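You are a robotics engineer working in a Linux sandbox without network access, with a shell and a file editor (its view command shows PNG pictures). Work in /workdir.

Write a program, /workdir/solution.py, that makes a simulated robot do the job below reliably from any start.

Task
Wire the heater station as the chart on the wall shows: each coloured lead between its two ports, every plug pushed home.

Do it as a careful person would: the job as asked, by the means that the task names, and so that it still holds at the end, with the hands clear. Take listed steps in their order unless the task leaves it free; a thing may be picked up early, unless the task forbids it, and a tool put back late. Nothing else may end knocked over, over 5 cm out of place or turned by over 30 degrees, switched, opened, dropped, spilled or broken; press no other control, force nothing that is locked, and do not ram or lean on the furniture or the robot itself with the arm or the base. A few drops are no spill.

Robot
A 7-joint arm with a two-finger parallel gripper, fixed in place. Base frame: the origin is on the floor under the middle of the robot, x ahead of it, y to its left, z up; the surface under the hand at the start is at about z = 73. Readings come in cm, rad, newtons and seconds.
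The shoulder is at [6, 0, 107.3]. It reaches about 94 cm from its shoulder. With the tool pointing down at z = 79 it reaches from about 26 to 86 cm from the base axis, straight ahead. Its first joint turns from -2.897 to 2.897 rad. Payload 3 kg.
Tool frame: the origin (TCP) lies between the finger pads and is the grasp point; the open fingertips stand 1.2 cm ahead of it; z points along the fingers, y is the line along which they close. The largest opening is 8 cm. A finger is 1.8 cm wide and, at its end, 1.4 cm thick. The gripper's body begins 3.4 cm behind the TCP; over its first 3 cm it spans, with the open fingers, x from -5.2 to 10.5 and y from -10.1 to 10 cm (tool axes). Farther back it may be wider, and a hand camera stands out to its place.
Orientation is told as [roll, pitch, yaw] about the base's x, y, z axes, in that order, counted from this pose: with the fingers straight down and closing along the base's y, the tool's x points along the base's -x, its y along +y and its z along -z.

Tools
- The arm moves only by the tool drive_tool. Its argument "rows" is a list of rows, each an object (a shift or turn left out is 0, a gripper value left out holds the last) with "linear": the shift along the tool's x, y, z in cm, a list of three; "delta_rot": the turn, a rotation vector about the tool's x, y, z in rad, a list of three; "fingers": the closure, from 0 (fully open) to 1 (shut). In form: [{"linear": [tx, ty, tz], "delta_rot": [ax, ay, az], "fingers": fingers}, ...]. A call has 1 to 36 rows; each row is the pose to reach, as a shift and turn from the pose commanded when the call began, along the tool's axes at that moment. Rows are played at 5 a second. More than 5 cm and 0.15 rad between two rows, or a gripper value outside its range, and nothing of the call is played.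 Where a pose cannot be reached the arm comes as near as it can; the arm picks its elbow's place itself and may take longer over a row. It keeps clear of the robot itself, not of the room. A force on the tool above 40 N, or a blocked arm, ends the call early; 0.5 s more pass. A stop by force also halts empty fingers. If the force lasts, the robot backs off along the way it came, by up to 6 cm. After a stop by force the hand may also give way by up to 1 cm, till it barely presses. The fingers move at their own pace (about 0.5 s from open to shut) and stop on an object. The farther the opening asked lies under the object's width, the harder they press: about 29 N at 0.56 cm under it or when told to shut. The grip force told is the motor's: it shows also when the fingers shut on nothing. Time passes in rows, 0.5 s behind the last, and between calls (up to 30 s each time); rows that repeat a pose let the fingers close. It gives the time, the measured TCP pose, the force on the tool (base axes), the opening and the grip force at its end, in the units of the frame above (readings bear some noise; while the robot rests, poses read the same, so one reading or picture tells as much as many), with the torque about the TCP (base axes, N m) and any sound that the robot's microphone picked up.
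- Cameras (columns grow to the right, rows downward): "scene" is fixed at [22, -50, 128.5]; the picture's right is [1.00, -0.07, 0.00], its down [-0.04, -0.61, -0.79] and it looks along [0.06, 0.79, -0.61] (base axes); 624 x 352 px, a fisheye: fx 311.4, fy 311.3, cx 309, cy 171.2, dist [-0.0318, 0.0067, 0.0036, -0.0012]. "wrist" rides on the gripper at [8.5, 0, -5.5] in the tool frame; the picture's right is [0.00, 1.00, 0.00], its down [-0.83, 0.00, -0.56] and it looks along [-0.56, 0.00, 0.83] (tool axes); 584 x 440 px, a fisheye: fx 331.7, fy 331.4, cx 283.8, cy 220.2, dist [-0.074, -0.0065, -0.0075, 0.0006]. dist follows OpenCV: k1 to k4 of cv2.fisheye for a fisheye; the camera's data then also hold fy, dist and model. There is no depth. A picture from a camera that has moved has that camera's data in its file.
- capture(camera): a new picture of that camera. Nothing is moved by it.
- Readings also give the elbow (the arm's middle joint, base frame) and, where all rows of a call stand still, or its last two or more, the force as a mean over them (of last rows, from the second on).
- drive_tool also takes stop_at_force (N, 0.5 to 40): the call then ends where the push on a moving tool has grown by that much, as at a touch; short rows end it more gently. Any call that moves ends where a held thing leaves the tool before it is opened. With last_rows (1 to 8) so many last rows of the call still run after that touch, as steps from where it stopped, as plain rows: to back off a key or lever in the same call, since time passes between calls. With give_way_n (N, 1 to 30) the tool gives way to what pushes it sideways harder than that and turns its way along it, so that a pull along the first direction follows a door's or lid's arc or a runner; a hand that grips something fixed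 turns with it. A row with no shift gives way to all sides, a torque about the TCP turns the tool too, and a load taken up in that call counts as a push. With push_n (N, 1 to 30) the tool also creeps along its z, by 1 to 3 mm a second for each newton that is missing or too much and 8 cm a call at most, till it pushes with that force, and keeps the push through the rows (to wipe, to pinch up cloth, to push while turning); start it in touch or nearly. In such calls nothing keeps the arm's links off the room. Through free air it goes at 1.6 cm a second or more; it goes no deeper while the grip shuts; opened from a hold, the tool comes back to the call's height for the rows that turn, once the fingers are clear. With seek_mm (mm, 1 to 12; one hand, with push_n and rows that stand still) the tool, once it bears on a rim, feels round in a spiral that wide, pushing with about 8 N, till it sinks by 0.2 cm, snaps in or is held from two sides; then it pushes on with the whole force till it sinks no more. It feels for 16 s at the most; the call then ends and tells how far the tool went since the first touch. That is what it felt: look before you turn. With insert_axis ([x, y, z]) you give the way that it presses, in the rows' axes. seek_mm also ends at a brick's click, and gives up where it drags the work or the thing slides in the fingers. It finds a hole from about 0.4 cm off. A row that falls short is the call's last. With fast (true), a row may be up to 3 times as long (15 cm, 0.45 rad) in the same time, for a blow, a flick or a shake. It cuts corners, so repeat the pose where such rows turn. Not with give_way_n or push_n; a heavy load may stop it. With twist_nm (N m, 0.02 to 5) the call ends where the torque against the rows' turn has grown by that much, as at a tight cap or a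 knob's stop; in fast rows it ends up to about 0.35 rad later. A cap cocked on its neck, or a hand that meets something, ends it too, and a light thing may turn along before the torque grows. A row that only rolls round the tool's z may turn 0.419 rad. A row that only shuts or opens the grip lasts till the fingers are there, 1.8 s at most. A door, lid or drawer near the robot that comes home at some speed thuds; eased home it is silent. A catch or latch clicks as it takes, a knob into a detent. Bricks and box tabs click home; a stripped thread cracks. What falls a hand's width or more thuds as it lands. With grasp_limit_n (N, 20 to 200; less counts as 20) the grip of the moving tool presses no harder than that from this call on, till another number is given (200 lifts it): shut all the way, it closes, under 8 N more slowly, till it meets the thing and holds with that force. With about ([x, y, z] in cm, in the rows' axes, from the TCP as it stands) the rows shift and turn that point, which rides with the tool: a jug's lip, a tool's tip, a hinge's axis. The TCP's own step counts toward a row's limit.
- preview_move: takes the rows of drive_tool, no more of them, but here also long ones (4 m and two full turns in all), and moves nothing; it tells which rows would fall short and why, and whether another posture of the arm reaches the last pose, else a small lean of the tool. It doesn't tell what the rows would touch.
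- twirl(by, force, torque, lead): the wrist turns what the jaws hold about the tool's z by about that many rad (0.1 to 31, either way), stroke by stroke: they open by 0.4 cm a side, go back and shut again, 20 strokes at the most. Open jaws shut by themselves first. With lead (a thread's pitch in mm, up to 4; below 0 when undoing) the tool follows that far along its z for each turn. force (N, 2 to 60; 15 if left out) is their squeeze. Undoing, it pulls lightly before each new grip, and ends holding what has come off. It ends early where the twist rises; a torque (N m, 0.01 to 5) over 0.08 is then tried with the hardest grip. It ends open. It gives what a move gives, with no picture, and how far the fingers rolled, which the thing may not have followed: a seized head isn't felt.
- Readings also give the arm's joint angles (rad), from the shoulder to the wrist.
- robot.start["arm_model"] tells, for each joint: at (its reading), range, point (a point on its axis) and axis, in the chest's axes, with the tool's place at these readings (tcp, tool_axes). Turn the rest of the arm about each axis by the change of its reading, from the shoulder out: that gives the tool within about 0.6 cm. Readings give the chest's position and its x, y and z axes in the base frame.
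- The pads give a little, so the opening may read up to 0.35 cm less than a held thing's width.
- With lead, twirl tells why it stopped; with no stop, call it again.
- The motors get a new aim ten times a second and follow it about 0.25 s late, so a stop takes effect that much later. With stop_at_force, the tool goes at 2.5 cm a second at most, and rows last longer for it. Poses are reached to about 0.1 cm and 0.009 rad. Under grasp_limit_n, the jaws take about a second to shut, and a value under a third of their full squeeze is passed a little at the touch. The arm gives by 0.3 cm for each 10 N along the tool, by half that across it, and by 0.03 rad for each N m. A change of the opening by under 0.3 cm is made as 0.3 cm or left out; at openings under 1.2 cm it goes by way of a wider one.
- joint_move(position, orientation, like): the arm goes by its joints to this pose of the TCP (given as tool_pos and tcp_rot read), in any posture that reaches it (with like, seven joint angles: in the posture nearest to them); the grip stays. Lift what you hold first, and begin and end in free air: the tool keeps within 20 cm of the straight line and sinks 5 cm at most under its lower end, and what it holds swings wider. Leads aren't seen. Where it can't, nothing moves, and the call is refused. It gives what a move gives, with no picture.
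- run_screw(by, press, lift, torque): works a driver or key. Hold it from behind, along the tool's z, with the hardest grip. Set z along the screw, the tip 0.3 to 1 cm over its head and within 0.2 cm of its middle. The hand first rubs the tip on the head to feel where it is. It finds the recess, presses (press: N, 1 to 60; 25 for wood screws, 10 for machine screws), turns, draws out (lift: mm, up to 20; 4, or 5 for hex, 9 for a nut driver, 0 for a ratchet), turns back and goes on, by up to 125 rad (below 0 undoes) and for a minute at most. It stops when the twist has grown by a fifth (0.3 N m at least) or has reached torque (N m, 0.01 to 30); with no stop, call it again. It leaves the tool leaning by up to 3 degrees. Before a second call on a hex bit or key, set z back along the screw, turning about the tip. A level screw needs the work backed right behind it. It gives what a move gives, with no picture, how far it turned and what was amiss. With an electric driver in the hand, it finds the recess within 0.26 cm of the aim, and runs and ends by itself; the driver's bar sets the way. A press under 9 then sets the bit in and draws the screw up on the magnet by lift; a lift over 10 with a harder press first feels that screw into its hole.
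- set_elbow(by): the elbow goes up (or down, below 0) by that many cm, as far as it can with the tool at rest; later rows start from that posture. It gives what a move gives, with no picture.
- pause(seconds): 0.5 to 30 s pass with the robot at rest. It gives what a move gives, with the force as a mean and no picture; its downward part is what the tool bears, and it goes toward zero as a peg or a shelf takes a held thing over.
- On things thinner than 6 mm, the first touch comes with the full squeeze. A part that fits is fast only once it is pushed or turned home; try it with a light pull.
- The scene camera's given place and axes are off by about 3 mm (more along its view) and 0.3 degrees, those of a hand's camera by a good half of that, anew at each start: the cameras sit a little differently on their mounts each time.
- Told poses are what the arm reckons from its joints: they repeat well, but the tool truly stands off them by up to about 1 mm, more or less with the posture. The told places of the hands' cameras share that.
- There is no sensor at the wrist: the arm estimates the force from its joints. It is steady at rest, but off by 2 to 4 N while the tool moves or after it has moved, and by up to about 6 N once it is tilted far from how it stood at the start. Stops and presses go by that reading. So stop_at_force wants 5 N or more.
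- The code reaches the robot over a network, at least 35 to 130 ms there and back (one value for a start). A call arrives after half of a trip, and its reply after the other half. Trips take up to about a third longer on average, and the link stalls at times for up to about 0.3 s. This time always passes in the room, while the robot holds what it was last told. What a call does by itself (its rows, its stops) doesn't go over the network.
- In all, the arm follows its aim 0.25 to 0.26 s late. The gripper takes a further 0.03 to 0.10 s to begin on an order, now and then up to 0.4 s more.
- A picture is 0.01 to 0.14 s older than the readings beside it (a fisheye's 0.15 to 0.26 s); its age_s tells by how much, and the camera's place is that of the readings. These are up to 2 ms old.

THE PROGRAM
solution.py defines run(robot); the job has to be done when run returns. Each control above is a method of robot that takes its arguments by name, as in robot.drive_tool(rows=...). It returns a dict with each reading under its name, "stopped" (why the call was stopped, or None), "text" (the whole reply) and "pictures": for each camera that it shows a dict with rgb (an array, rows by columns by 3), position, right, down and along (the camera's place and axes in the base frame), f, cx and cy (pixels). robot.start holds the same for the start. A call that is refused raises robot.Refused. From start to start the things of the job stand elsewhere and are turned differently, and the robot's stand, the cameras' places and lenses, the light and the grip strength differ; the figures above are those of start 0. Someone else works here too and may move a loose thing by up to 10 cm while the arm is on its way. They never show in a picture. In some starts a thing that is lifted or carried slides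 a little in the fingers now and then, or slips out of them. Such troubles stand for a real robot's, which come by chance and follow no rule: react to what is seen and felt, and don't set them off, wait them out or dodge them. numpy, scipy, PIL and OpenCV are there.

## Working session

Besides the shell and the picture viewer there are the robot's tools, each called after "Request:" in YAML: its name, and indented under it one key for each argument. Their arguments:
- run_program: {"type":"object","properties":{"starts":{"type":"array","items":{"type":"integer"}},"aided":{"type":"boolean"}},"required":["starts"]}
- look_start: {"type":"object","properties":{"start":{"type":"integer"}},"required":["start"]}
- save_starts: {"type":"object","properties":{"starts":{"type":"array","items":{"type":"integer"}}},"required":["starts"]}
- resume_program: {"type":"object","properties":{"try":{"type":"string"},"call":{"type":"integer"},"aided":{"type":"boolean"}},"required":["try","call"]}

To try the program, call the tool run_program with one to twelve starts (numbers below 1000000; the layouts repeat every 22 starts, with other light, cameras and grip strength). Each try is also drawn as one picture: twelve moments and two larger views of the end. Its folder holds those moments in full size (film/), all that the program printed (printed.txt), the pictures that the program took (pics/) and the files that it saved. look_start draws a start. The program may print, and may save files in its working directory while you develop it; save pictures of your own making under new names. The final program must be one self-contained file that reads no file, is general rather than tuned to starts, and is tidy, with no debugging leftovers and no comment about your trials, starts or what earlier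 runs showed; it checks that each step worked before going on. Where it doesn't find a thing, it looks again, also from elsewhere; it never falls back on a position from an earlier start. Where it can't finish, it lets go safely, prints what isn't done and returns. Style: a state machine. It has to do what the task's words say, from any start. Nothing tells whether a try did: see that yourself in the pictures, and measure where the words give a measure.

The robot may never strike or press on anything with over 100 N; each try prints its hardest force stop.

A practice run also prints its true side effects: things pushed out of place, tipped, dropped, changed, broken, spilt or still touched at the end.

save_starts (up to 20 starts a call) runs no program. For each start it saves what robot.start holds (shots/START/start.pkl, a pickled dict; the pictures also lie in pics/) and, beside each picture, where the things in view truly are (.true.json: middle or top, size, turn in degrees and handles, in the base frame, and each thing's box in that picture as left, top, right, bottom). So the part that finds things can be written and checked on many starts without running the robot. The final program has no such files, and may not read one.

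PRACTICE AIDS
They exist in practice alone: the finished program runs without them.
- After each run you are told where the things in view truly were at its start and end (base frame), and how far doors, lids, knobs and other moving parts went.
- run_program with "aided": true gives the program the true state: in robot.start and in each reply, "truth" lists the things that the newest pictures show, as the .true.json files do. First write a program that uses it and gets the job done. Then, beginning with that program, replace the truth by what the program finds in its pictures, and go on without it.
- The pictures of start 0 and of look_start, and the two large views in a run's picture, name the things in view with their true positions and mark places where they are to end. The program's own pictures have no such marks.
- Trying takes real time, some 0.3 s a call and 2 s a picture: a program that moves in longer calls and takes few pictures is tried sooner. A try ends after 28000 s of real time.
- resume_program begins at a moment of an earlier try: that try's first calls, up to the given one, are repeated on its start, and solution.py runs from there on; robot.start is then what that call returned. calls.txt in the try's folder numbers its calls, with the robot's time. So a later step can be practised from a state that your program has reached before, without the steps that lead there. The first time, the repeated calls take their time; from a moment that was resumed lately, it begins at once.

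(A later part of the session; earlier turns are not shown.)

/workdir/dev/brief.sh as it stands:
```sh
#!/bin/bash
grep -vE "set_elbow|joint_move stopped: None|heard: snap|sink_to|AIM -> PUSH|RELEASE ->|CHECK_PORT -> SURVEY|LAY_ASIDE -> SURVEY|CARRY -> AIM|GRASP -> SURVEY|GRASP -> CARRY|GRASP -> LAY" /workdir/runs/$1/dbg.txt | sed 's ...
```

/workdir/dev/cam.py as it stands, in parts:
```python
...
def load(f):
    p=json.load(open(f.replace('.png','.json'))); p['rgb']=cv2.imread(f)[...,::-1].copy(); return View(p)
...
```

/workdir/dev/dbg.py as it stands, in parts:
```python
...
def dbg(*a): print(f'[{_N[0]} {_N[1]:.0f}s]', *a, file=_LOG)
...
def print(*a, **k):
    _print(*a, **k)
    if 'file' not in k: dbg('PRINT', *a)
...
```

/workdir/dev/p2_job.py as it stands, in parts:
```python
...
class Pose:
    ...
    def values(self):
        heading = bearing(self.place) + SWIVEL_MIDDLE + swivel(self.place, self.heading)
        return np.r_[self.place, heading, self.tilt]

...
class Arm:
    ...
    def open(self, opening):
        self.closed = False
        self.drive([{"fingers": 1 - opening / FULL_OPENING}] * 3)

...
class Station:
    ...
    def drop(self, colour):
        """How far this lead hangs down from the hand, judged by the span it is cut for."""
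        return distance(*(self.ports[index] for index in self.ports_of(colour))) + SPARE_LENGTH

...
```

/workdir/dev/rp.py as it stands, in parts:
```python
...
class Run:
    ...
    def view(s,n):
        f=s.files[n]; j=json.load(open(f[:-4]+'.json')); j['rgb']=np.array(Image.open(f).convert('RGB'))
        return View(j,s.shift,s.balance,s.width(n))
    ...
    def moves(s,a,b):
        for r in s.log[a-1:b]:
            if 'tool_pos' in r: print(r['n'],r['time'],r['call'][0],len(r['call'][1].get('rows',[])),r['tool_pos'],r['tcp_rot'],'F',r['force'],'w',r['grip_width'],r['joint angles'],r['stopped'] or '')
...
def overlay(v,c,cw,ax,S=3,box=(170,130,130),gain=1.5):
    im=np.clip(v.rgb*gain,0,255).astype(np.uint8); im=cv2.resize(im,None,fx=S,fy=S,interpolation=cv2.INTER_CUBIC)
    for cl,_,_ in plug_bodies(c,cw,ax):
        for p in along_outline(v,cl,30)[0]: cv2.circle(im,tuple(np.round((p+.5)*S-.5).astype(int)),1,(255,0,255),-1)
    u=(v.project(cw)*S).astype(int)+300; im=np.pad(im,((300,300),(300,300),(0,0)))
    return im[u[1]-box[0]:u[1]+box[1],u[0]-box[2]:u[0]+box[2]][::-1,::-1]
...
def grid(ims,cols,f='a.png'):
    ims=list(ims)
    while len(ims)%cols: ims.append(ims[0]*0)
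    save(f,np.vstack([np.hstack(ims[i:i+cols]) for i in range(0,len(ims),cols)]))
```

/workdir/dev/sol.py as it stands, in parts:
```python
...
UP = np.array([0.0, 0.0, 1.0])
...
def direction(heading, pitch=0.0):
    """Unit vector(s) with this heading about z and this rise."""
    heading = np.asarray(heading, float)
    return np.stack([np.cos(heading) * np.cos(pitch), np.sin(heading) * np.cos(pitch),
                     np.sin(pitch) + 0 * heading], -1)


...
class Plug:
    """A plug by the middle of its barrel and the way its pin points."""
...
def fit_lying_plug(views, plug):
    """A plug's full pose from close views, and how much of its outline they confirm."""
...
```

View /workdir/dev/a.png

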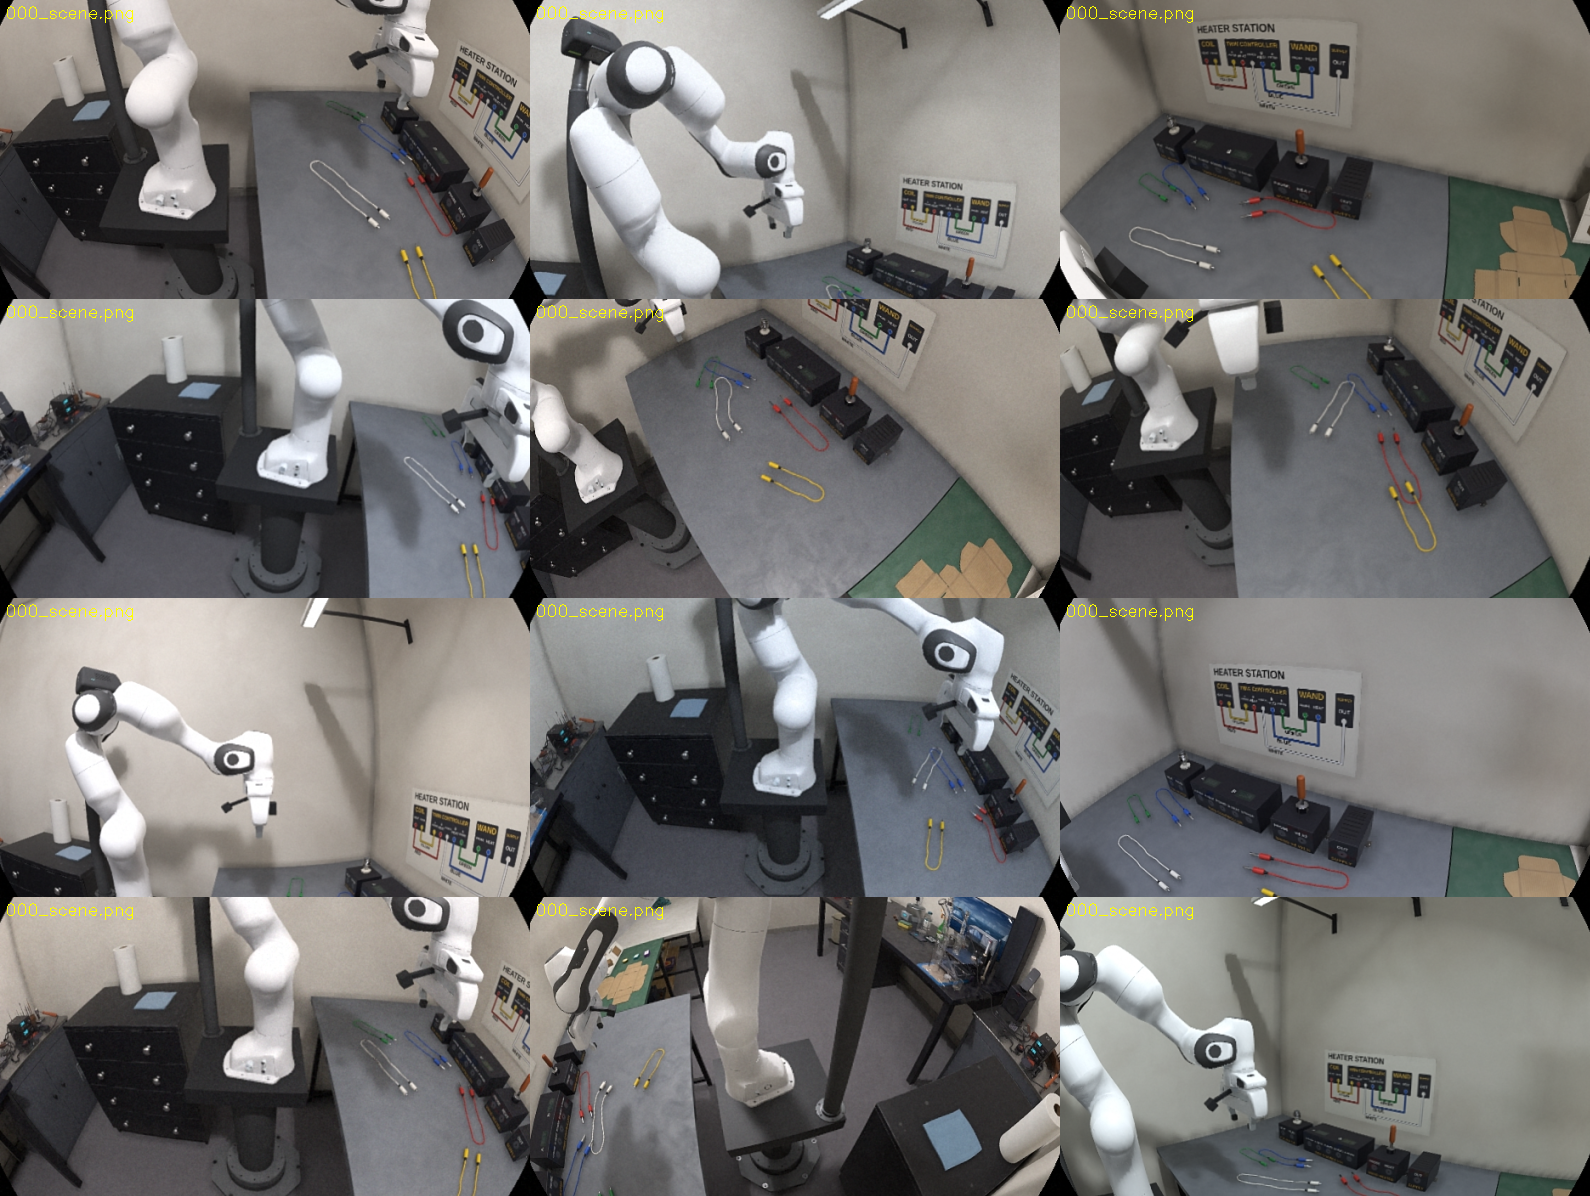

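```bash
cd /workdir/dev; cat > lay.py <<'E'
import json,cv2,numpy as np
COL={'red':(0,0,255),'blue':(255,120,0),'yellow':(0,255,255),'green':(0,255,0),'white':(255,255,255)}
ims=[]
S=3.4
for i in range(22):
    im=np.full((int(50*S),int(115*S),3),50,np.uint8); seen={}
    for cam in ('scene','wrist'):
        d=json.load(open(f'../shots/{i}/pics/000_{cam}.true.json'))
        for t in (d if isinstance(d,list) else d.get('things',d)): seen[(t['name'],tuple(t.get('centre',t.get('top',[0]))))]=t
    P=lambda p:(int((55-p[1])*S),int((85-p[0])*S))
    for t in seen.values():
        c=t['name'].split()[0]
        if c in COL and 'lead' in t['name'] and 'corners' in t:
            cv2.polylines(im,[np.array([P(p) for p in t['corners']])],False,COL[c],1)
        elif c in COL and 'plug' in t['name']: cv2.circle(im,P(t['centre']),3,COL[c],-1)
    cv2.line(im,P((79.8,55)),P((79.8,-60)),(150,150,150),1); cv2.putText(im,str(i),(3,14),0,.5,(0,255,255),1); im[:,0]=0; im[0]=0
    ims.append(im)
while len(ims)%4: ims.append(ims[0]*0)
cv2.imwrite('a.png',np.vstack([np.hstack(ims[i:i+4]) for i in range(0,len(ims),4)]))
E
python lay.py; ./brief.sh 011_start0 170 | grep -vE "fit_|PUSH|RELEASE" | head -70
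```

```text
[7 6s] CALIBRATE -> FIND_PORTS [-0.11  0.16  0.09] [0.96 0.99 1.05]
[13 13s]    find_foot_line (Face(point=array([79.69,  1.25, 73.  ]), heading=np.float64(-0.0009295959897066417)), np.float64(36.75))
[33 29s]    locate_ports Face(point=array([79.69,  0.85, 73.  ]), heading=np.float64(0.002138983843239984))
[[ 79.62  79.63  79.66  79.67  79.68  79.69  79.7   79.72  79.74  79.76]
 [ 33.83  27.81  16.71  11.58   6.46   1.33  -3.89 -15.05 -21.07 -32.13]
 [ 77.16  77.12  77.19  77.17  77.14  77.1   77.07  77.06  77.07  77.03]]
[34 32s] FIND_PORTS -> READ_CHART 
[38 36s] PRINT The chart shows, from left to right: red, yellow, yellow, red, white, blue, green, green, blue, white
[38 36s] READ_CHART -> SURVEY 
[47 48s]     red:(73 -2 h95 s1.5),(78 -2 h93 s1.3) blue:(73 11 h-68 s1.4),(78 12 h-57 s1.3) yellow:(64 -26 h90 s1.6),(59 -26 h90 s1.6) green:(68 36 h-52 s1.6),(71 39 h-53
[48 48s] SURVEY -> GRASP green plug fwd=True [67.19 36.01 74.58] h -52 cost 0.0 port None
[50 55s] PRINT The green lead is not as it was seen from above.
[58 65s]     red:(73 -2 h97 s1.5),(78 -2 h93 s1.3) blue:(73 10 h-68 s1.5),(78 12 h-58 s1.3) yellow:(64 -26 h90 s1.6),(59 -26 h90 s1.6) green:(67 36 h-53 s1.6),(71 39 h-53
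[59 65s] SURVEY -> GRASP white plug fwd=True [ 53.62 -14.34  74.58] h -62 cost 0.0 port None
[73 89s]    lane [ 48.01 -42.84  54.42  19.42]
[90 147s]     red:(73 -2 h97 s1.5),(78 -2 h93 s1.3) blue:(73 10 h-70 s1.4),(78 12 h-70 s1.2) yellow:(64 -26 h90 s1.6),(59 -26 h90 s1.6) green:(71 39 h-52 s1.6),(68 36 h-5
[91 147s] SURVEY -> GRASP white plug fwd=True [ 46.67 -34.8   74.58] h -102 cost 0.0 port None
[98 160s] PRINT The white lead is not as it was seen from above.
[108 174s]     red:(73 -2 h97 s1.5),(78 -2 h95 s1.3) blue:(73 10 h-70 s1.4),(78 12 h-73 s1.3) yellow:(64 -26 h90 s1.6),(59 -26 h88 s1.6) green:(68 36 h-52 s1.6),(71 39 h-
[109 174s] SURVEY -> GRASP white plug fwd=True [ 46.59 -34.73  74.58] h -98 cost 0.0 port None
[114 187s] PRINT The white lead is not as it was seen from above.
[124 203s]     red:(73 -2 h97 s1.5),(78 -2 h93 s1.3) blue:(73 11 h-68 s1.4),(78 12 h-68 s1.2) yellow:(59 -26 h90 s1.6),(64 -26 h90 s1.6) green:(67 36 h-53 s1.6),(71 39 h-
[125 203s] SURVEY -> GRASP white plug fwd=True [54.03 19.21 74.58] h 80 cost 0.0 port None
[140 228s]    lane [ 48.01 -42.84  54.42  19.42]
[156 285s]     red:(73 -2 h97 s1.5),(78 -2 h95 s1.3) blue:(73 10 h-68 s1.4),(77 12 h-70 s1.2) yellow:(59 -26 h92 s1.6),(64 -26 h90 s1.6) green:(71 39 h-52 s1.6),(68 36 h-
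[157 285s] SURVEY -> GRASP white plug fwd=True [54.21 19.33 74.58] h 83 cost 0.0 port None
[171 308s]    lane [ 48.01 -42.84  54.42  19.42]
[188 367s]     red:(73 -2 h95 s1.5),(78 -2 h93 s1.3) blue:(73 10 h-68 s1.4),(78 12 h-73 s1.3) yellow:(64 -26 h90 s1.6),(59 -26 h90 s1.6) green:(67 36 h-53 s1.6),(71 39 h-
[189 367s] SURVEY -> GRASP green plug fwd=True [67.17 36.01 74.58] h -53 cost 0.0 port None
[191 374s] PRINT The green lead is not as it was seen from above.
[199 383s]     red:(73 -2 h95 s1.5),(78 -2 h93 s1.2) blue:(73 10 h-70 s1.4),(78 12 h-70 s1.2) yellow:(64 -26 h90 s1.6),(59 -26 h90 s1.6) green:(68 36 h-52 s1.6),(71 39 h-
[200 383s] SURVEY -> GRASP green plug fwd=False [67.51 35.61 74.58] h 128 cost 4.5 port None
[203 390s] PRINT The green lead is not as it was seen from above.
[213 404s]     red:(73 -2 h97 s1.5),(78 -2 h95 s1.3) blue:(73 10 h-68 s1.5),(78 12 h-70 s1.2) yellow:(59 -26 h90 s1.6),(64 -26 h90 s1.6) green:(67 36 h-53 s1.6),(71 39 h-
[214 404s] SURVEY -> GRASP green plug fwd=False [67.46 35.61 74.58] h 127 cost 4.3 port None
[216 411s] PRINT The green lead is not as it was seen from above.
[225 424s]     red:(73 -2 h97 s1.5),(78 -2 h95 s1.3) blue:(73 11 h-68 s1.4),(78 12 h-72 s1.2) yellow:(64 -26 h90 s1.6),(59 -26 h90 s1.6) green:(68 36 h-52 s1.6),(71 39 h-
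[226 424s] SURVEY -> GRASP blue cord fwd=True [69.07 20.33 74.51] h -45 cost 12.2 port None
[238 448s]    lane [ 39.84 -32.31  44.59  13.85]
[253 500s]     red:(73 -2 h97 s1.5),(78 -2 h95 s1.3) blue:(39 -14 h-95 s1.6),(46 9 h-65 s1.6) yellow:(64 -26 h90 s1.6),(59 -26 h90 s1.6) green:(68 36 h-52 s1.6),(71 39 h-
[254 500s] SURVEY -> GRASP red cord fwd=False [ 75.32 -23.88  74.51] h -4 cost 16.8 port None
[266 520s]    lane [ 38.98 -46.86  48.5   -1.6 ]
[282 570s]     red:(43 -29 h50 s1.6),(42 -35 h33 s1.6) blue:(39 -13 h-93 s1.6),(46 9 h-63 s1.6) yellow:(59 -26 h90 s1.6),(64 -26 h90 s1.6) green:(67 36 h-53 s1.6),(71 39 
[283 570s] SURVEY -> GRASP yellow plug fwd=True [ 58.81 -26.64  74.58] h 90 cost 0.0 port 2
[298 595s]    landing [53.19 32.54] 149
[332 662s]     red:(43 -29 h53 s1.6),(42 -35 h32 s1.6) blue:(39 -13 h-93 s1.6),(46 9 h-65 s1.6) yellow:(46 21 h-168 s1.6) green:(68 36 h-52 s1.6),(71 39 h-52 s1.6) white:
[333 662s]    preview would fall short: row 6, 7, 8 (row 6: joint 2, 7 at its end (1 is at the shoulder); short by 0.7 cm and 0.332 rad; another posture of the arm reache
[334 662s] SURVEY -> GRASP yellow plug fwd=False [45.97 20.81 74.58] h 12 cost 3.0 port None
[347 685s]    landing [54.94 31.49] 149
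[359 715s]     red:(43 -29 h53 s1.6),(42 -35 h33 s1.6) blue:(39 -14 h-93 s1.6),(46 9 h-63 s1.6) yellow:(54 31 h162 s1.6) green:(67 36 h-53 s1.6),(71 39 h-50 s1.6) white:(
[360 715s] SURVEY -> GRASP yellow plug fwd=True [54.74 30.7  74.58] h 162 cost 0.0 port 1
[364 724s] PRINT The yellow lead is not as it was seen from above.
[375 740s]     red:(43 -29 h53 s1.6),(42 -35 h30 s1.6) blue:(39 -14 h-93 s1.6),(46 9 h-62 s1.6) yellow:(54 31 h163 s1.6) green:(67 36 h-53 s1.6),(71 39 h-52 s1.6) white:(
[376 740s] SURVEY -> GRASP yellow plug fwd=True [54.73 30.77 74.58] h 163 cost 0.0 port 1
[419 812s]     red:(43 -29 h53 s1.6),(42 -35 h32 s1.6) blue:(39 -13 h-95 s1.6),(46 9 h-63 s1.6) green:(67 36 h-53 s1.6),(71 39 h-53 s1.6) white:(49 -36 h-98 s1.6),(54 20 
[420 812s] SURVEY -> GRASP green cord fwd=False [63.51 40.42 74.51] h 132 cost 10.0 port None
[432 836s]    lane [36.36 18.03 53.88 48.52]
[446 876s]     red:(43 -29 h52 s1.6),(42 -35 h33 s1.6) blue:(39 -14 h-90 s1.6),(46 9 h-60 s1.6) green:(47 38 h83 s1.6) white:(49 -36 h-97 s1.6),(54 20 h78 s1.3)
[447 876s] SURVEY -> GRASP green plug fwd=True [46.91 37.46 74.58] h 83 cost 0.0 port 7
[462 901s]    landing [59.4   8.23] 131
[498 970s]     red:(43 -29 h53 s1.6),(42 -35 h30 s1.6) blue:(39 -13 h-95 s1.6),(46 9 h-63 s1.6) green:(62 4 h62 s1.6) white:(49 -35 h-97 s1.6),(54 19 h80 s1.4)
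[499 970s] SURVEY -> GRASP green plug fwd=True [61.37  3.26 74.58] h 62 cost 0.0 port 6
[543 1039s]     red:(43 -29 h50 s1.6),(42 -35 h32 s1.6) blue:(39 -13 h-95 s1.6),(46 9 h-63 s1.6) white:(49 -35 h-97 s1.6),(54 19 h78 s1.4)
[544 1039s] SURVEY -> GRASP red plug fwd=True [ 42.59 -29.52  74.58] h 50 cost 0.6 port 3
[558 1064s]    landing [44.58 35.14] 146
[566 1105s] PRINT The red plug sits badly in the fingers.
[566 1105s] AIM -> RECOVER 
[566 1105s] RECOVER -> LAY_ASIDE 
[566 1105s]    lane [45.51 -6.84 35.8  38.38]
[581 1158s]     red:(41 -4 h-97 s1.6),(36 39 h98 s1.2) blue:(46 9 h-68 s1.6),(40 -13 h-93 s1.6) white:(49 -36 h-97 s1.6),(52 18 h62 s1.5)
```

View /workdir/dev/a.png

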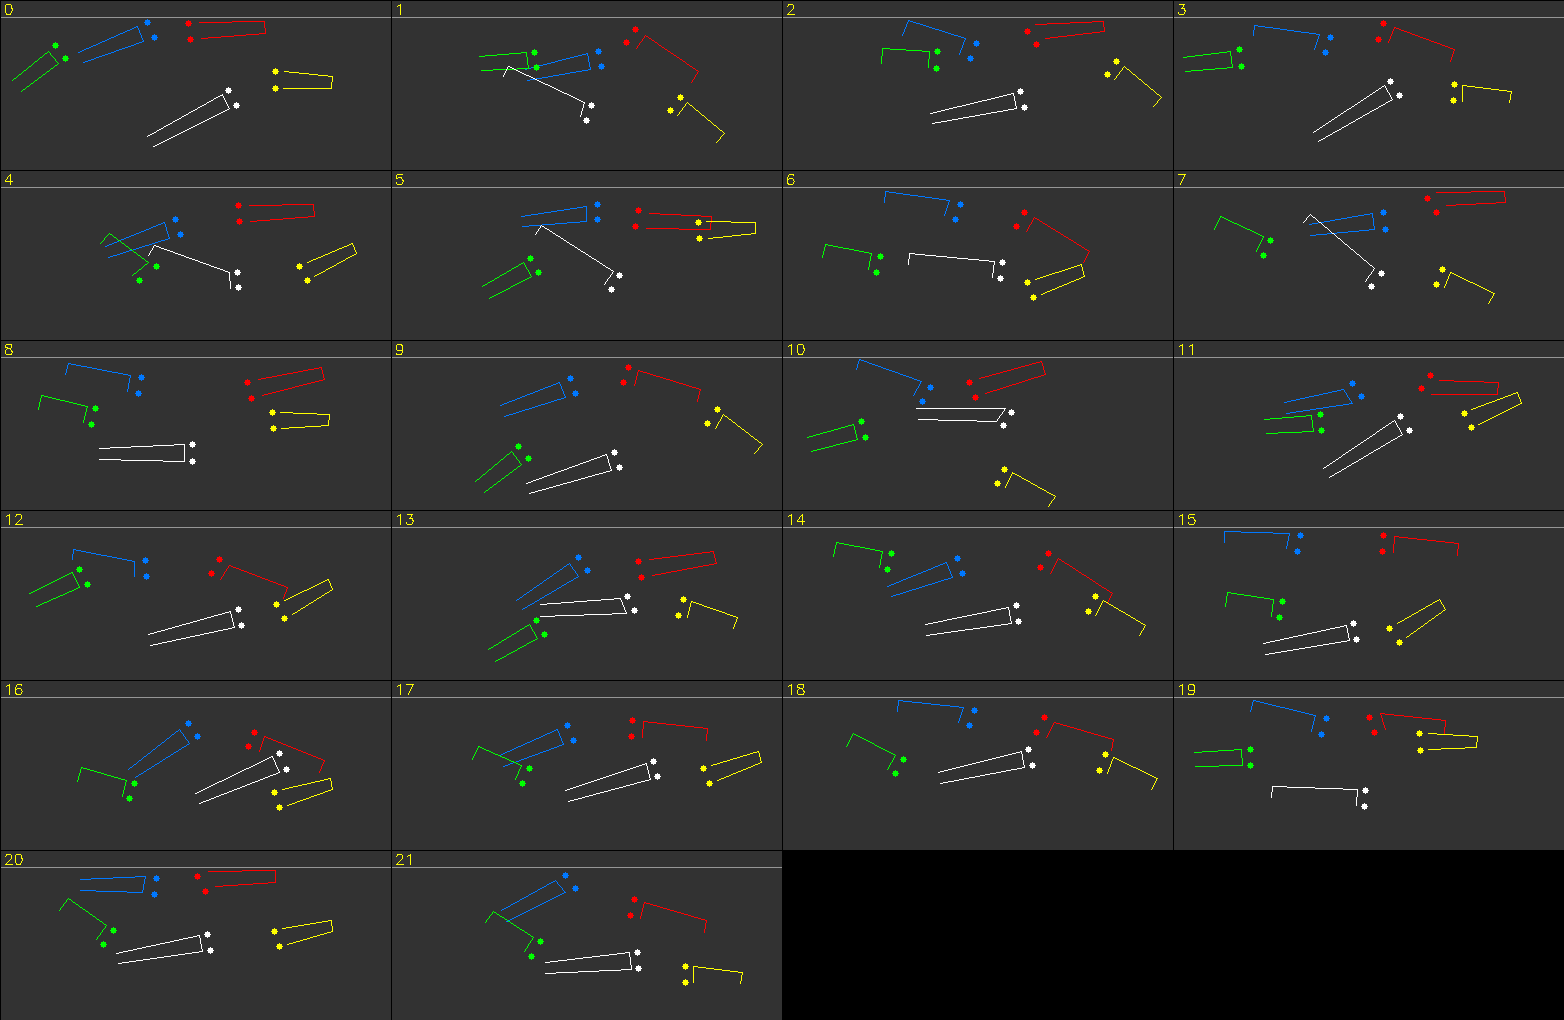

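```bash
cd /workdir/dev; cat > t8.py <<'E'
from rp import *
import re,sys
for name in sys.argv[1:]:
    r=Run(name); L=open(r.dir+'/dbg.txt').read().split('\n')
    col=None
    for k,l in enumerate(L):
        m=re.search(r'SURVEY -> GRASP (\w+) (\w+) fwd=(\w+) \[ *(\S+) +(\S+).*h (\S+) cost.*port (\w+)',l)
        if m: col=m.groups()
        if ' landing ' in l or ' lane ' in l:
            n=int(l[1:].split()[0])
            nx=next((x for x in L[k:] if 'look_over_bench' in x),'')
            n2=int(nx[1:].split()[0]) if nx else n+20
            got=re.search(col[0]+r':((\([^)]*\),?)*)',nx)
            top=max(q['tool_pos'][2] for q in r.log[n:min(n+16,n2-7)] if 'tool_pos' in q)-73
            print(n,col[0],col[1],col[2],'from',col[3:6],'port',col[6],l.split(']',1)[1].strip(),'top %.0f drop %.0f'%(top,r.st.drop(col[0])),'->',got and got.group(1))
E
python t8.py 011_start0 011_start1
```

```text
73 white plug True from ('53.62', '-14.34', '-62') port None lane [ 48.01 -42.84  54.42  19.42] top 59 drop 63 -> (47 -35 h-102 s1.6),(54 20 h78 s1.5)
140 white plug True from ('54.03', '19.21', '80') port None lane [ 48.01 -42.84  54.42  19.42] top 59 drop 63 -> (48 -35 h-97 s1.6),(54 20 h83 s1.6)
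171 white plug True from ('54.21', '19.33', '83') port None lane [ 48.01 -42.84  54.42  19.42] top 59 drop 63 -> (49 -36 h-97 s1.6),(54 20 h78 s1.4)
238 blue cord True from ('69.07', '20.33', '-45') port None lane [ 39.84 -32.31  44.59  13.85] top 49 drop 46 -> (39 -14 h-95 s1.6),(46 9 h-65 s1.6)
266 red cord False from ('75.32', '-23.88', '-4') port None lane [ 38.98 -46.86  48.5   -1.6 ] top 49 drop 46 -> (43 -29 h50 s1.6),(42 -35 h33 s1.6)
298 yellow plug True from ('58.81', '-26.64', '90') port 2 landing [53.19 32.54] 149 top 38 drop 35 -> (46 21 h-168 s1.6)
347 yellow plug False from ('45.97', '20.81', '12') port None landing [54.94 31.49] 149 top 31 drop 35 -> (54 31 h162 s1.6)
432 green cord False from ('63.51', '40.42', '132') port None lane [36.36 18.03 53.88 48.52] top 38 drop 35 -> (47 38 h83 s1.6)
462 green plug True from ('46.91', '37.46', '83') port 7 landing [59.4   8.23] 131 top 38 drop 35 -> (62 4 h62 s1.6)
558 red plug True from ('42.59', '-29.52', '50') port 3 landing [44.58 35.14] 146 top 49 drop 46 -> (41 -4 h-97 s1.6),(36 39 h98 s1.2)
566 red plug True from ('42.59', '-29.52', '50') port 3 lane [45.51 -6.84 35.8  38.38] top 49 drop 46 -> (41 -4 h-97 s1.6),(36 39 h98 s1.2)
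596 red plug True from ('35.69', '38.35', '98') port 3 landing [43.39 33.27] 149 top 49 drop 46 -> (49 28 h107 s1.6)
702 blue plug True from ('39.83', '-13.04', '-87') port 8 landing [42.25 -1.24] 152 top 49 drop 46 -> (51 -9 h159 s1.6)
853 white plug True from ('48.82', '-34.9', '-97') port 9 landing [38.68 10.23] 134 top 59 drop 63 -> (39 4 h128 s1.6)
127 white plug True from ('54.19', '-3.58', '-117') port None lane [ 36.01 -47.8   42.45  14.51] top 31 drop 63 -> (51 -25 h-7 s1.6),(44 13 h117 s1.6)
183 white plug True from ('43.73', '12.13', '117') port None lane [ 37.26 -39.79  50.18  21.51] top 59 drop 63 -> (37 -30 h-95 s1.6),(50 21 h110 s1.6)
230 white plug True from ('37.39', '-29.88', '-93') port None lane [ 37.26 -39.79  50.18  21.51] top 59 drop 63 -> (50 22 h78 s1.6),(45 -32 h-48 s1.6)
261 red cord True from ('68.66', '-19.79', '50') port None lane [54.21 -4.7  54.13 41.46] top 49 drop 46 -> (54 12 h-103 s1.6),(48 43 h-180 s1.6)
293 yellow plug True from ('52.43', '-27.65', '57') port 2 landing [55.06 30.38] 143 top 38 drop 35 -> (52 23 h173 s1.6)
551 red plug True from ('48.51', '43.52', '-180') port 3 landing [47.34 33.84] 140 top 14 drop 46 -> (54 42 h90 s1.6),(53 3 h-103 s1.6)
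566 red plug True from ('48.51', '43.52', '-180') port 3 lane [54.21 -4.7  54.13 41.46] top 49 drop 46 -> (54 42 h90 s1.6),(53 3 h-103 s1.6)
631 red plug True from ('53.12', '3.56', '-103') port 3 landing [47.34 33.84] 140 top 49 drop 46 -> (46 27 h110 s1.6)
719 red plug False from ('46.31', '26.97', '-70') port None landing [47.61 30.87] 143 top 31 drop 46 -> (48 31 h140 s1.6)
846 blue cord True from ('49.81', '-11.53', '-56') port None lane [ 55.79 -49.77  55.71  -3.46] top 49 drop 46 -> (57 -35 h-105 s1.6),(52 0 h140 s1.6)
878 blue plug True from ('57.04', '-34.79', '-105') port 8 landing [51.92  5.8 ] 131 top 49 drop 46 -> (53 1 h72 s1.6)
1000 white plug True from ('44.07', '-29.75', '-48') port 9 landing [48.38 12.94] 122 top 59 drop 63 -> (41 4 h128 s1.6)
```

```bash
cd /workdir/dev; python - <<'E'
from rp import *
r=Run('011_start1')
r.moves(108,140)
print()
r.moves(533,556)
st=pickle.load(open('../shots/1/start.pkl','rb')); print(st['arm_model'])
E
grep -h "preview" ../runs/011_start1/dbg.txt | cut -c1-200 | sed -n '1,3p;12,14p'
```

```text
108 143.9 joint_move 0 [53.78, -4.13, 104.03] [-0.003, 0.143, 0.005] F [0.1, 0.7, -1.0] w 8.01 [0.265, -0.094, -0.339, 2.229, -0.051, 1.145, -0.051] 
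109 146.3 drive_tool 9 [53.73, -37.18, 103.93] [0.005, 0.139, 0.007] F [-0.7, 1.5, 0.5] w 8.01 [-0.119, 0.307, -0.579, 1.784, 0.087, 1.211, -0.728] 
110 147.1 set_elbow 0 [53.69, -37.16, 103.91] [0.003, 0.138, 0.007] F [-0.6, 1.4, 0.1] w 8.01 [-0.117, 0.305, -0.579, 1.787, 0.086, 1.208, -0.726] 
113 154.6 drive_tool 22 [54.35, -3.59, 86.63] [0.002, -0.349, -2.042] F [-0.4, 2.5, 0.0] w 8.01 [1.37, 1.031, -1.347, 2.278, 0.864, 1.004, 1.482] 
114 156.3 set_elbow 0 [54.37, -3.61, 86.61] [0.0, -0.349, -2.038] F [-0.3, 2.0, -0.3] w 8.01 [0.946, 0.401, -0.923, 2.34, 0.019, 0.724, 2.058] 
116 158.1 drive_tool 3 [54.38, -3.58, 86.62] [0.0, -0.347, -2.038] F [-0.3, 2.4, -0.3] w 2.83 [0.946, 0.401, -0.923, 2.34, 0.021, 0.724, 2.056] 
117 162.1 drive_tool 3 [53.8, -3.79, 78.03] [0.0, -0.349, -2.038] F [0.0, 1.6, -0.8] w 2.83 [0.918, 0.688, -0.831, 2.318, 0.387, 0.576, 1.847] 
118 163.2 set_elbow 0 [53.81, -3.8, 78.1] [0.002, -0.351, -2.039] F [0.0, 1.6, -1.7] w 2.83 [0.785, 0.602, -0.723, 2.328, 0.178, 0.546, 1.993] 
120 164.9 drive_tool 4 [54.03, -3.73, 76.13] [-0.002, -0.353, -2.046] F [0.1, 2.2, -1.6] w 2.83 [0.822, 0.696, -0.738, 2.297, 0.328, 0.539, 1.906] 
121 166.3 drive_tool 4 [54.02, -3.72, 76.15] [-0.002, -0.353, -2.046] F [0.1, 2.1, -1.6] w 2.83 [0.824, 0.696, -0.738, 2.297, 0.328, 0.539, 1.906] 
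122 167.6 drive_tool 4 [54.07, -3.68, 75.81] [-0.002, -0.353, -2.046] F [0.2, 2.4, -1.5] w 2.83 [0.855, 0.73, -0.761, 2.288, 0.394, 0.548, 1.862] 
123 169.0 drive_tool 4 [53.97, -3.7, 75.36] [-0.002, -0.353, -2.046] F [0.7, 0.8, -1.5] w 2.83 [0.888, 0.766, -0.784, 2.283, 0.468, 0.553, 1.815] 
124 170.3 drive_tool 4 [54.02, -3.72, 75.07] [-0.002, -0.353, -2.046] F [0.7, 1.5, -1.4] w 2.83 [0.881, 0.771, -0.775, 2.278, 0.471, 0.55, 1.813] 
125 171.7 drive_tool 4 [54.01, -3.71, 74.81] [-0.002, -0.353, -2.046] F [0.2, 1.5, -0.9] w 2.83 [0.876, 0.778, -0.77, 2.274, 0.475, 0.546, 1.813] 
126 173.1 drive_tool 4 [54.01, -3.71, 74.55] [-0.002, -0.353, -2.046] F [0.6, 1.2, -1.1] w 2.83 [0.871, 0.784, -0.763, 2.272, 0.478, 0.543, 1.812] 
127 174.6 drive_tool 4 [54.01, -3.71, 74.54] [-0.002, -0.353, -2.046] F [0.8, 1.2, -1.1] w 1.27 [0.871, 0.784, -0.763, 2.272, 0.478, 0.543, 1.812] 
137 183.3 drive_tool 10 [55.94, 0.36, 92.01] [-0.002, -0.344, -1.138] F [-1.2, 0.3, -2.2] w 1.27 [1.452, 0.332, -1.353, 2.48, -0.01, 0.482, 1.274] 
138 190.5 drive_tool 33 [36.9, -38.8, 91.94] [-0.007, -0.349, 1.466] F [-1.3, -0.1, -1.0] w 1.27 [1.464, -0.264, -2.419, 2.204, 0.073, 0.998, -2.461] 
139 198.1 drive_tool 35 [42.2, 14.49, 78.99] [0.002, -0.351, 1.468] F [-1.8, -1.3, -0.4] w 1.27 [2.534, -0.408, -2.215, 2.754, 0.644, 0.009, -1.855] 
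140 200.6 drive_tool 10 [42.5, 14.51, 75.31] [0.002, -0.351, 1.468] F [-1.5, 0.7, -1.0] w 1.27 [2.632, -0.562, -2.342, 2.707, 0.593, -0.098, -1.874] 

534 871.9 drive_tool 9 [53.67, -37.23, 104.0] [0.004, 0.14, 0.002] F [-1.0, 2.6, -1.8] w 7.98 [-0.574, 0.262, -0.072, 1.782, -0.066, 1.211, -0.62] 
537 878.7 drive_tool 23 [49.35, 23.37, 100.41] [0.005, -0.276, 2.671] F [-0.2, 1.9, -2.9] w 7.98 [0.117, 0.012, 0.309, 2.211, 0.232, 1.108, -2.37] 
538 881.1 drive_tool 9 [48.52, 43.59, 86.67] [-0.004, -0.344, -3.136] F [-0.4, 1.2, -1.5] w 7.98 [0.379, 0.618, 0.408, 1.766, 0.0, 1.054, -2.398] 
539 882.2 set_elbow 0 [48.5, 43.51, 86.63] [-0.003, -0.344, -3.138] F [-0.3, 1.3, -2.1] w 7.98 [0.543, 0.586, 0.22, 1.768, 0.127, 1.056, -2.48] 
541 883.8 drive_tool 3 [48.5, 43.5, 86.61] [-0.003, -0.344, -3.138] F [-0.4, 1.4, -2.1] w 2.81 [0.543, 0.586, 0.22, 1.768, 0.127, 1.058, -2.478] 
542 887.8 drive_tool 3 [48.21, 43.28, 78.15] [0.005, -0.352, -3.054] F [-0.2, 1.2, -1.1] w 2.81 [0.569, 0.75, 0.197, 1.733, 0.089, 0.956, -2.557] 
544 889.4 drive_tool 4 [48.52, 43.31, 76.13] [0.0, -0.351, -3.108] F [-1.2, 1.5, -1.3] w 2.81 [0.565, 0.791, 0.195, 1.724, 0.105, 0.911, -2.527] 
545 890.8 drive_tool 4 [48.52, 43.31, 76.15] [0.0, -0.349, -3.107] F [-1.2, 1.6, -1.2] w 2.81 [0.565, 0.791, 0.195, 1.724, 0.103, 0.911, -2.527] 
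546 892.1 drive_tool 4 [48.45, 43.26, 75.75] [0.0, -0.349, -3.107] F [-1.0, 1.6, -1.5] w 2.81 [0.565, 0.796, 0.195, 1.726, 0.103, 0.904, -2.529] 
547 893.5 drive_tool 4 [48.46, 43.24, 75.4] [0.0, -0.349, -3.107] F [-0.7, 2.0, -1.3] w 2.81 [0.565, 0.805, 0.195, 1.723, 0.101, 0.899, -2.529] 
548 894.9 drive_tool 4 [48.52, 43.32, 75.05] [0.0, -0.349, -3.107] F [-0.8, 2.5, -1.2] w 2.81 [0.565, 0.813, 0.195, 1.716, 0.099, 0.897, -2.529] 
549 896.2 drive_tool 4 [48.54, 43.31, 74.82] [0.0, -0.349, -3.107] F [-0.4, 2.8, -0.9] w 2.81 [0.565, 0.819, 0.195, 1.714, 0.099, 0.894, -2.529] 
550 897.6 drive_tool 4 [48.44, 43.2, 74.56] [0.0, -0.349, -3.107] F [-0.5, 2.5, -1.2] w 2.81 [0.565, 0.822, 0.195, 1.717, 0.099, 0.888, -2.529] 
551 899.1 drive_tool 4 [48.44, 43.2, 74.56] [0.0, -0.349, -3.115] F [-0.6, 2.8, -1.2] w 1.46 [0.565, 0.82, 0.195, 1.719, 0.101, 0.885, -2.524] 
{'at': [0.44, -0.50021, 0.03508, 2.66843, 0.02059, 0.97128, 0.45588], 'range': [[-2.86234, 2.86234], [-1.72788, 1.72788], [-2.86234, 2.86234], [0.10472, 3.03687], [-2.86234, 2.86234], [-0.57596, 3.12414], [-3.64774, 2.07694]], 'point': [[6.0, 0.0, 0.0], [6.0, 0.0, 0.0], [-7.71, -6.46, 27.73], [-1.29, -3.11, 31.68], [31.25, 13.17, 16.9], [31.25, 13.17, 16.9], [39.16, 17.09, 6.21]], 'axis': [[0.0, 0.0, 1.0], [-0.426, 0.9047, 0.0], [-0.4339, -0.2043, 0.8775], [-0.4536, 0.891, -0.0169], [0.741, 0.3666, -0.5626], [-0.4433, 0.8964, 0.0002], [0.0017, 0.0011, -1.0]], 'slides': [False, False, False, False, False, False, False], 'tcp': [39.17, 17.1, -3.79], 'tool_axes': [[-1.0, -0.0034, -0.0017], [-0.0034, 1.0, 0.0011], [0.0017, 0.0011, -1.0]]}
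[128 175s]    preview would fall short: row 9 (row 9: joint 7 at its end (1 is at the shoulder); short by 1.4 cm and 0.89 rad; another posture of the arm reaches the last pose)
[129 175s]    preview would fall short: row 8 (row 8: joint 3, 7 at its end (1 is at the shoulder); short by 1.2 cm and 0.768 rad; another posture of the arm reaches the last pose)
[130 175s]    preview would fall short: row 8 (row 8: joint 2, 3, 7 at its end (1 is at the shoulder); short by 1.1 cm and 0.716 rad; another posture of the arm reaches the last pose)
[554 899s]    preview would fall short: row 8, 9 (row 8: joint 7 at its end (1 is at the shoulder); short by 0.3 cm and 1.152 rad; another posture of the arm reaches the last pose)
[555 899s]    preview would fall short: row 8, 9 (row 8: joint 7 at its end (1 is at the shoulder); short by 0.3 cm and 1.117 rad; another posture of the arm reaches the last pose)
[556 899s]    preview would fall short: row 7, 8 (row 7: joint 7 at its end (1 is at the shoulder); short by 0.3 cm and 1.1 rad; another posture of the arm reaches the last pose)
```

```bash
cd /workdir/dev; cat > t9.py <<'E'
from rp import *
import re,sys
def cases(names):
  for name in names:
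    r=Run(name); L=open(r.dir+'/dbg.txt').read().split('\n')
    for l in L:
        m=re.search(r'\[(\d+) .*fit_lying_plug (\w+) \[(.*?)\] h (\S+) p (\S+) share (\S+) from \[(.*?)\] (\S+)',l)
        if m:
            n=int(m[1]); ns=[k for k in r.files if k<=n][-2:]
            yield r,ns,Plug(m[2],np.array(m[7].split(),float),np.radians(float(m[8]))),m
if __name__=='__main__':
  ims=[]
  for r,ns,p,m in cases(sys.argv[1:]):
    V=[r.view(k) for k in ns]; a,sa=fit_lying_plug(V[:1],p); b,sb=fit_lying_plug(V[1:],p)
    F=np.array([direction(p.heading),direction(p.heading+np.pi/2),UP])
    print(ns,p.colour,'both',m[6],'z',m[3].split()[2],'p',m[5],'| up %.2f'%sa,F@(a.centre-p.centre),'%.0f'%np.degrees(a.heading-p.heading),'| near %.2f'%sb,F@(b.centre-p.centre),'%.0f'%np.degrees(b.heading-p.heading))
    if float(m[6])<0.45 and len(ims)<16: ims+=[overlay(v,p.colour,q.centre,q.axis,S=2,box=(120,120,95)) for v,q in zip(V,(a,b))]
  grid(ims,8)
E
python t9.py 011_start0 011_start1
```

```text
[62, 65] white both 0.52 z 73.68 p -1.0 | up 0.66 [-0.14  0.16 -0.  ] -0 | near 0.45 [-0.11  0.19 -0.  ] -0
[94, 98] white both 0.33 z 73.71 p -0.9 | up 0.59 [-0.22 -0.17 -0.  ] 0 | near 0.34 [-0.2  -0.12 -0.  ] 1
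[111, 114] white both 0.31 z 73.75 p -0.9 | up 0.66 [-0.22  0.18 -0.  ] -1 | near 0.34 [-0.16  0.14 -0.  ] 3
[128, 132] white both 0.72 z 73.83 p -6.6 | up 0.62 [-0.09 -0.16  0.  ] -1 | near 0.50 [ 0.09 -0.15  0.  ] -1
[160, 163] white both 0.62 z 73.94 p -8.9 | up 0.58 [-0.08 -0.07  0.  ] -3 | near 0.34 [ 0.28 -0.08  0.  ] -5
[286, 290] yellow both 0.75 z 73.59 p -1.1 | up 0.61 [-0.11 -0.14 -0.  ] 1 | near 0.66 [-0.1  -0.17 -0.  ] 0
[336, 339] yellow both 0.77 z 73.52 p 2.0 | up 0.72 [ 0.16 -0.04 -0.  ] -2 | near 0.66 [ 0.12 -0.1  -0.  ] -1
[379, 382] yellow both 0.41 z 73.58 p -0.6 | up 0.81 [-0.22 -0.07 -0.  ] -5 | near 0.70 [-0.24  0.02 -0.  ] -5
[450, 454] green both 0.72 z 73.64 p -1.0 | up 0.75 [-0.02  0.15 -0.  ] -0 | near 0.64 [ 0.02  0.13 -0.  ] -0
[501, 505] green both 0.62 z 73.47 p 0.7 | up 0.70 [-0.29 -0.1  -0.  ] 2 | near 0.69 [-0.24 -0.05 -0.  ] 2
[547, 550] red both 0.48 z 73.7 p -0.7 | up 0.84 [-0.12 -0.15 -0.  ] 0 | near 0.59 [-0.06 -0.09 -0.  ] 0
[584, 588] red both 0.66 z 73.77 p -3.0 | up 0.75 [-0.09 -0.15 -0.  ] -0 | near 0.62 [-0.   -0.09 -0.  ] 0
[639, 643] red both 0.53 z 73.71 p -4.4 | up 0.59 [-0.12 -0.15 -0.  ] -1 | near 0.59 [ 0.13 -0.13  0.  ] -1
[691, 694] blue both 0.70 z 73.71 p -0.7 | up 0.53 [-0.18  0.18 -0.  ] -0 | near 0.25 [0.1  0.16 0.  ] 2
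[786, 789] blue both 0.78 z 73.89 p -10.6 | up 0.52 [-0.1   0.05 -0.  ] -2 | near 0.48 [-0.03  0.03  0.  ] -3
[841, 845] white both 0.42 z 73.45 p -4.6 | up 0.47 [ 0.12 -0.08 -0.  ] -0 | near 0.28 [-0.38 -0.05 -0.  ] 2
[888, 891] white both 0.33 z 73.87 p -6.2 | up 0.61 [-0.08  0.11  0.  ] -2 | near 0.47 [0.2  0.18 0.  ] -2
[902, 905] white both 0.73 z 73.78 p -6.4 | up 0.62 [-0.08  0.08 -0.  ] 0 | near 0.47 [0.09 0.14 0.  ] 0
[57, 61] blue both 0.39 z 73.5 p -4.6 | up 0.39 [-0.22  0.01 -0.  ] 2 | near 0.33 [-0.02 -0.01 -0.  ] 1
[73, 76] blue both 0.08 z 73.71 p -7.8 | up 0.39 [-0.16 -0.1  -0.  ] 2 | near 0.05 [ 0.02  0.05 -0.  ] 7
[115, 119] white both 0.48 z 73.6 p -5.3 | up 0.42 [-0.09  0.13 -0.  ] -2 | near 0.25 [-0.05  0.05 -0.  ] -1
[155, 159] white both 0.28 z 73.63 p 0.0 | up 0.81 [-0.08 -0.11 -0.  ] -1 | near 0.70 [-0.16 -0.02 -0.  ] -1
[172, 175] white both 0.55 z 73.69 p -0.7 | up 0.81 [-0.07 -0.05 -0.  ] -2 | near 0.72 [-0.08  0.01 -0.  ] -2
[203, 207] white both 0.05 z 73.69 p -3.9 | up 0.75 [-0.21 -0.15 -0.  ] 0 | near 0.09 [ 0.04 -0.02 -0.  ] -1
[218, 222] white both 0.45 z 73.73 p -0.9 | up 0.47 [-0.11 -0.16 -0.  ] 1 | near 0.50 [-0.26 -0.18 -0.  ] -0
[281, 285] yellow both 0.66 z 73.46 p 0.5 | up 0.59 [ 0.09 -0.08 -0.  ] 2 | near 0.33 [ 0.08 -0.09 -0.  ] 1
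[332, 336] yellow both 0.75 z 73.63 p -2.0 | up 0.81 [-0.19 -0.11 -0.  ] -2 | near 0.64 [-0.1  -0.13 -0.  ] -3
[540, 543] red both 0.81 z 73.91 p 5.1 | up 0.84 [-0.15  0.    0.  ] -3 | near 0.69 [0.19 0.02 0.  ] -3
[586, 589] red both 0.03 z 73.49 p 1.7 | up 0.84 [-0.12 -0.11 -0.  ] 0 | near 0.80 [-0.06  0.17 -0.  ] 1
[602, 605] red both 0.03 z 73.72 p 0.9 | up 0.88 [-0.08  0.13 -0.  ] -1 | near 0.31 [-0.04  0.18 -0.  ] 6
[619, 623] red both 0.64 z 73.67 p -0.8 | up 0.56 [-0.11 -0.1  -0.  ] 1 | near 0.36 [-0.14 -0.12 -0.  ] 2
[676, 679] red both 0.06 z 73.62 p -2.1 | up 0.72 [-0.14 -0.09 -0.  ] -1 | near 0.58 [-0.11  0.04 -0.  ] -1
[692, 695] red both 0.39 z 73.76 p -1.3 | up 0.80 [-0.12 -0.1  -0.  ] -1 | near 0.61 [ 0.11  0.06 -0.  ] -1
[708, 711] red both 0.48 z 73.81 p -1.0 | up 0.73 [ 0.27 -0.04 -0.  ] -1 | near 0.72 [ 0.19  0.03 -0.  ] -1
[736, 739] red both 0.44 z 73.97 p -4.9 | up 0.59 [-0.18 -0.03 -0.  ] -3 | near 0.58 [0.17 0.08 0.  ] -3
[866, 870] blue both 0.61 z 73.65 p -0.7 | up 0.48 [-0.08 -0.11 -0.  ] 1 | near 0.44 [-0.22 -0.13 -0.  ] 1
[922, 925] blue both 0.11 z 73.68 p 0.3 | up 0.83 [-0.07 -0.14 -0.  ] -0 | near 0.66 [-0.11 -0.02 -0.  ] 0
[937, 940] blue both 0.73 z 73.69 p -0.3 | up 0.64 [-0.09 -0.14 -0.  ] 1 | near 0.56 [-0.18 -0.15 -0.  ] 0
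[988, 992] white both 0.55 z 73.57 p 0.1 | up 0.67 [-0.17 -0.05 -0.  ] 1 | near 0.33 [ 0.   -0.04  0.  ] 2
```

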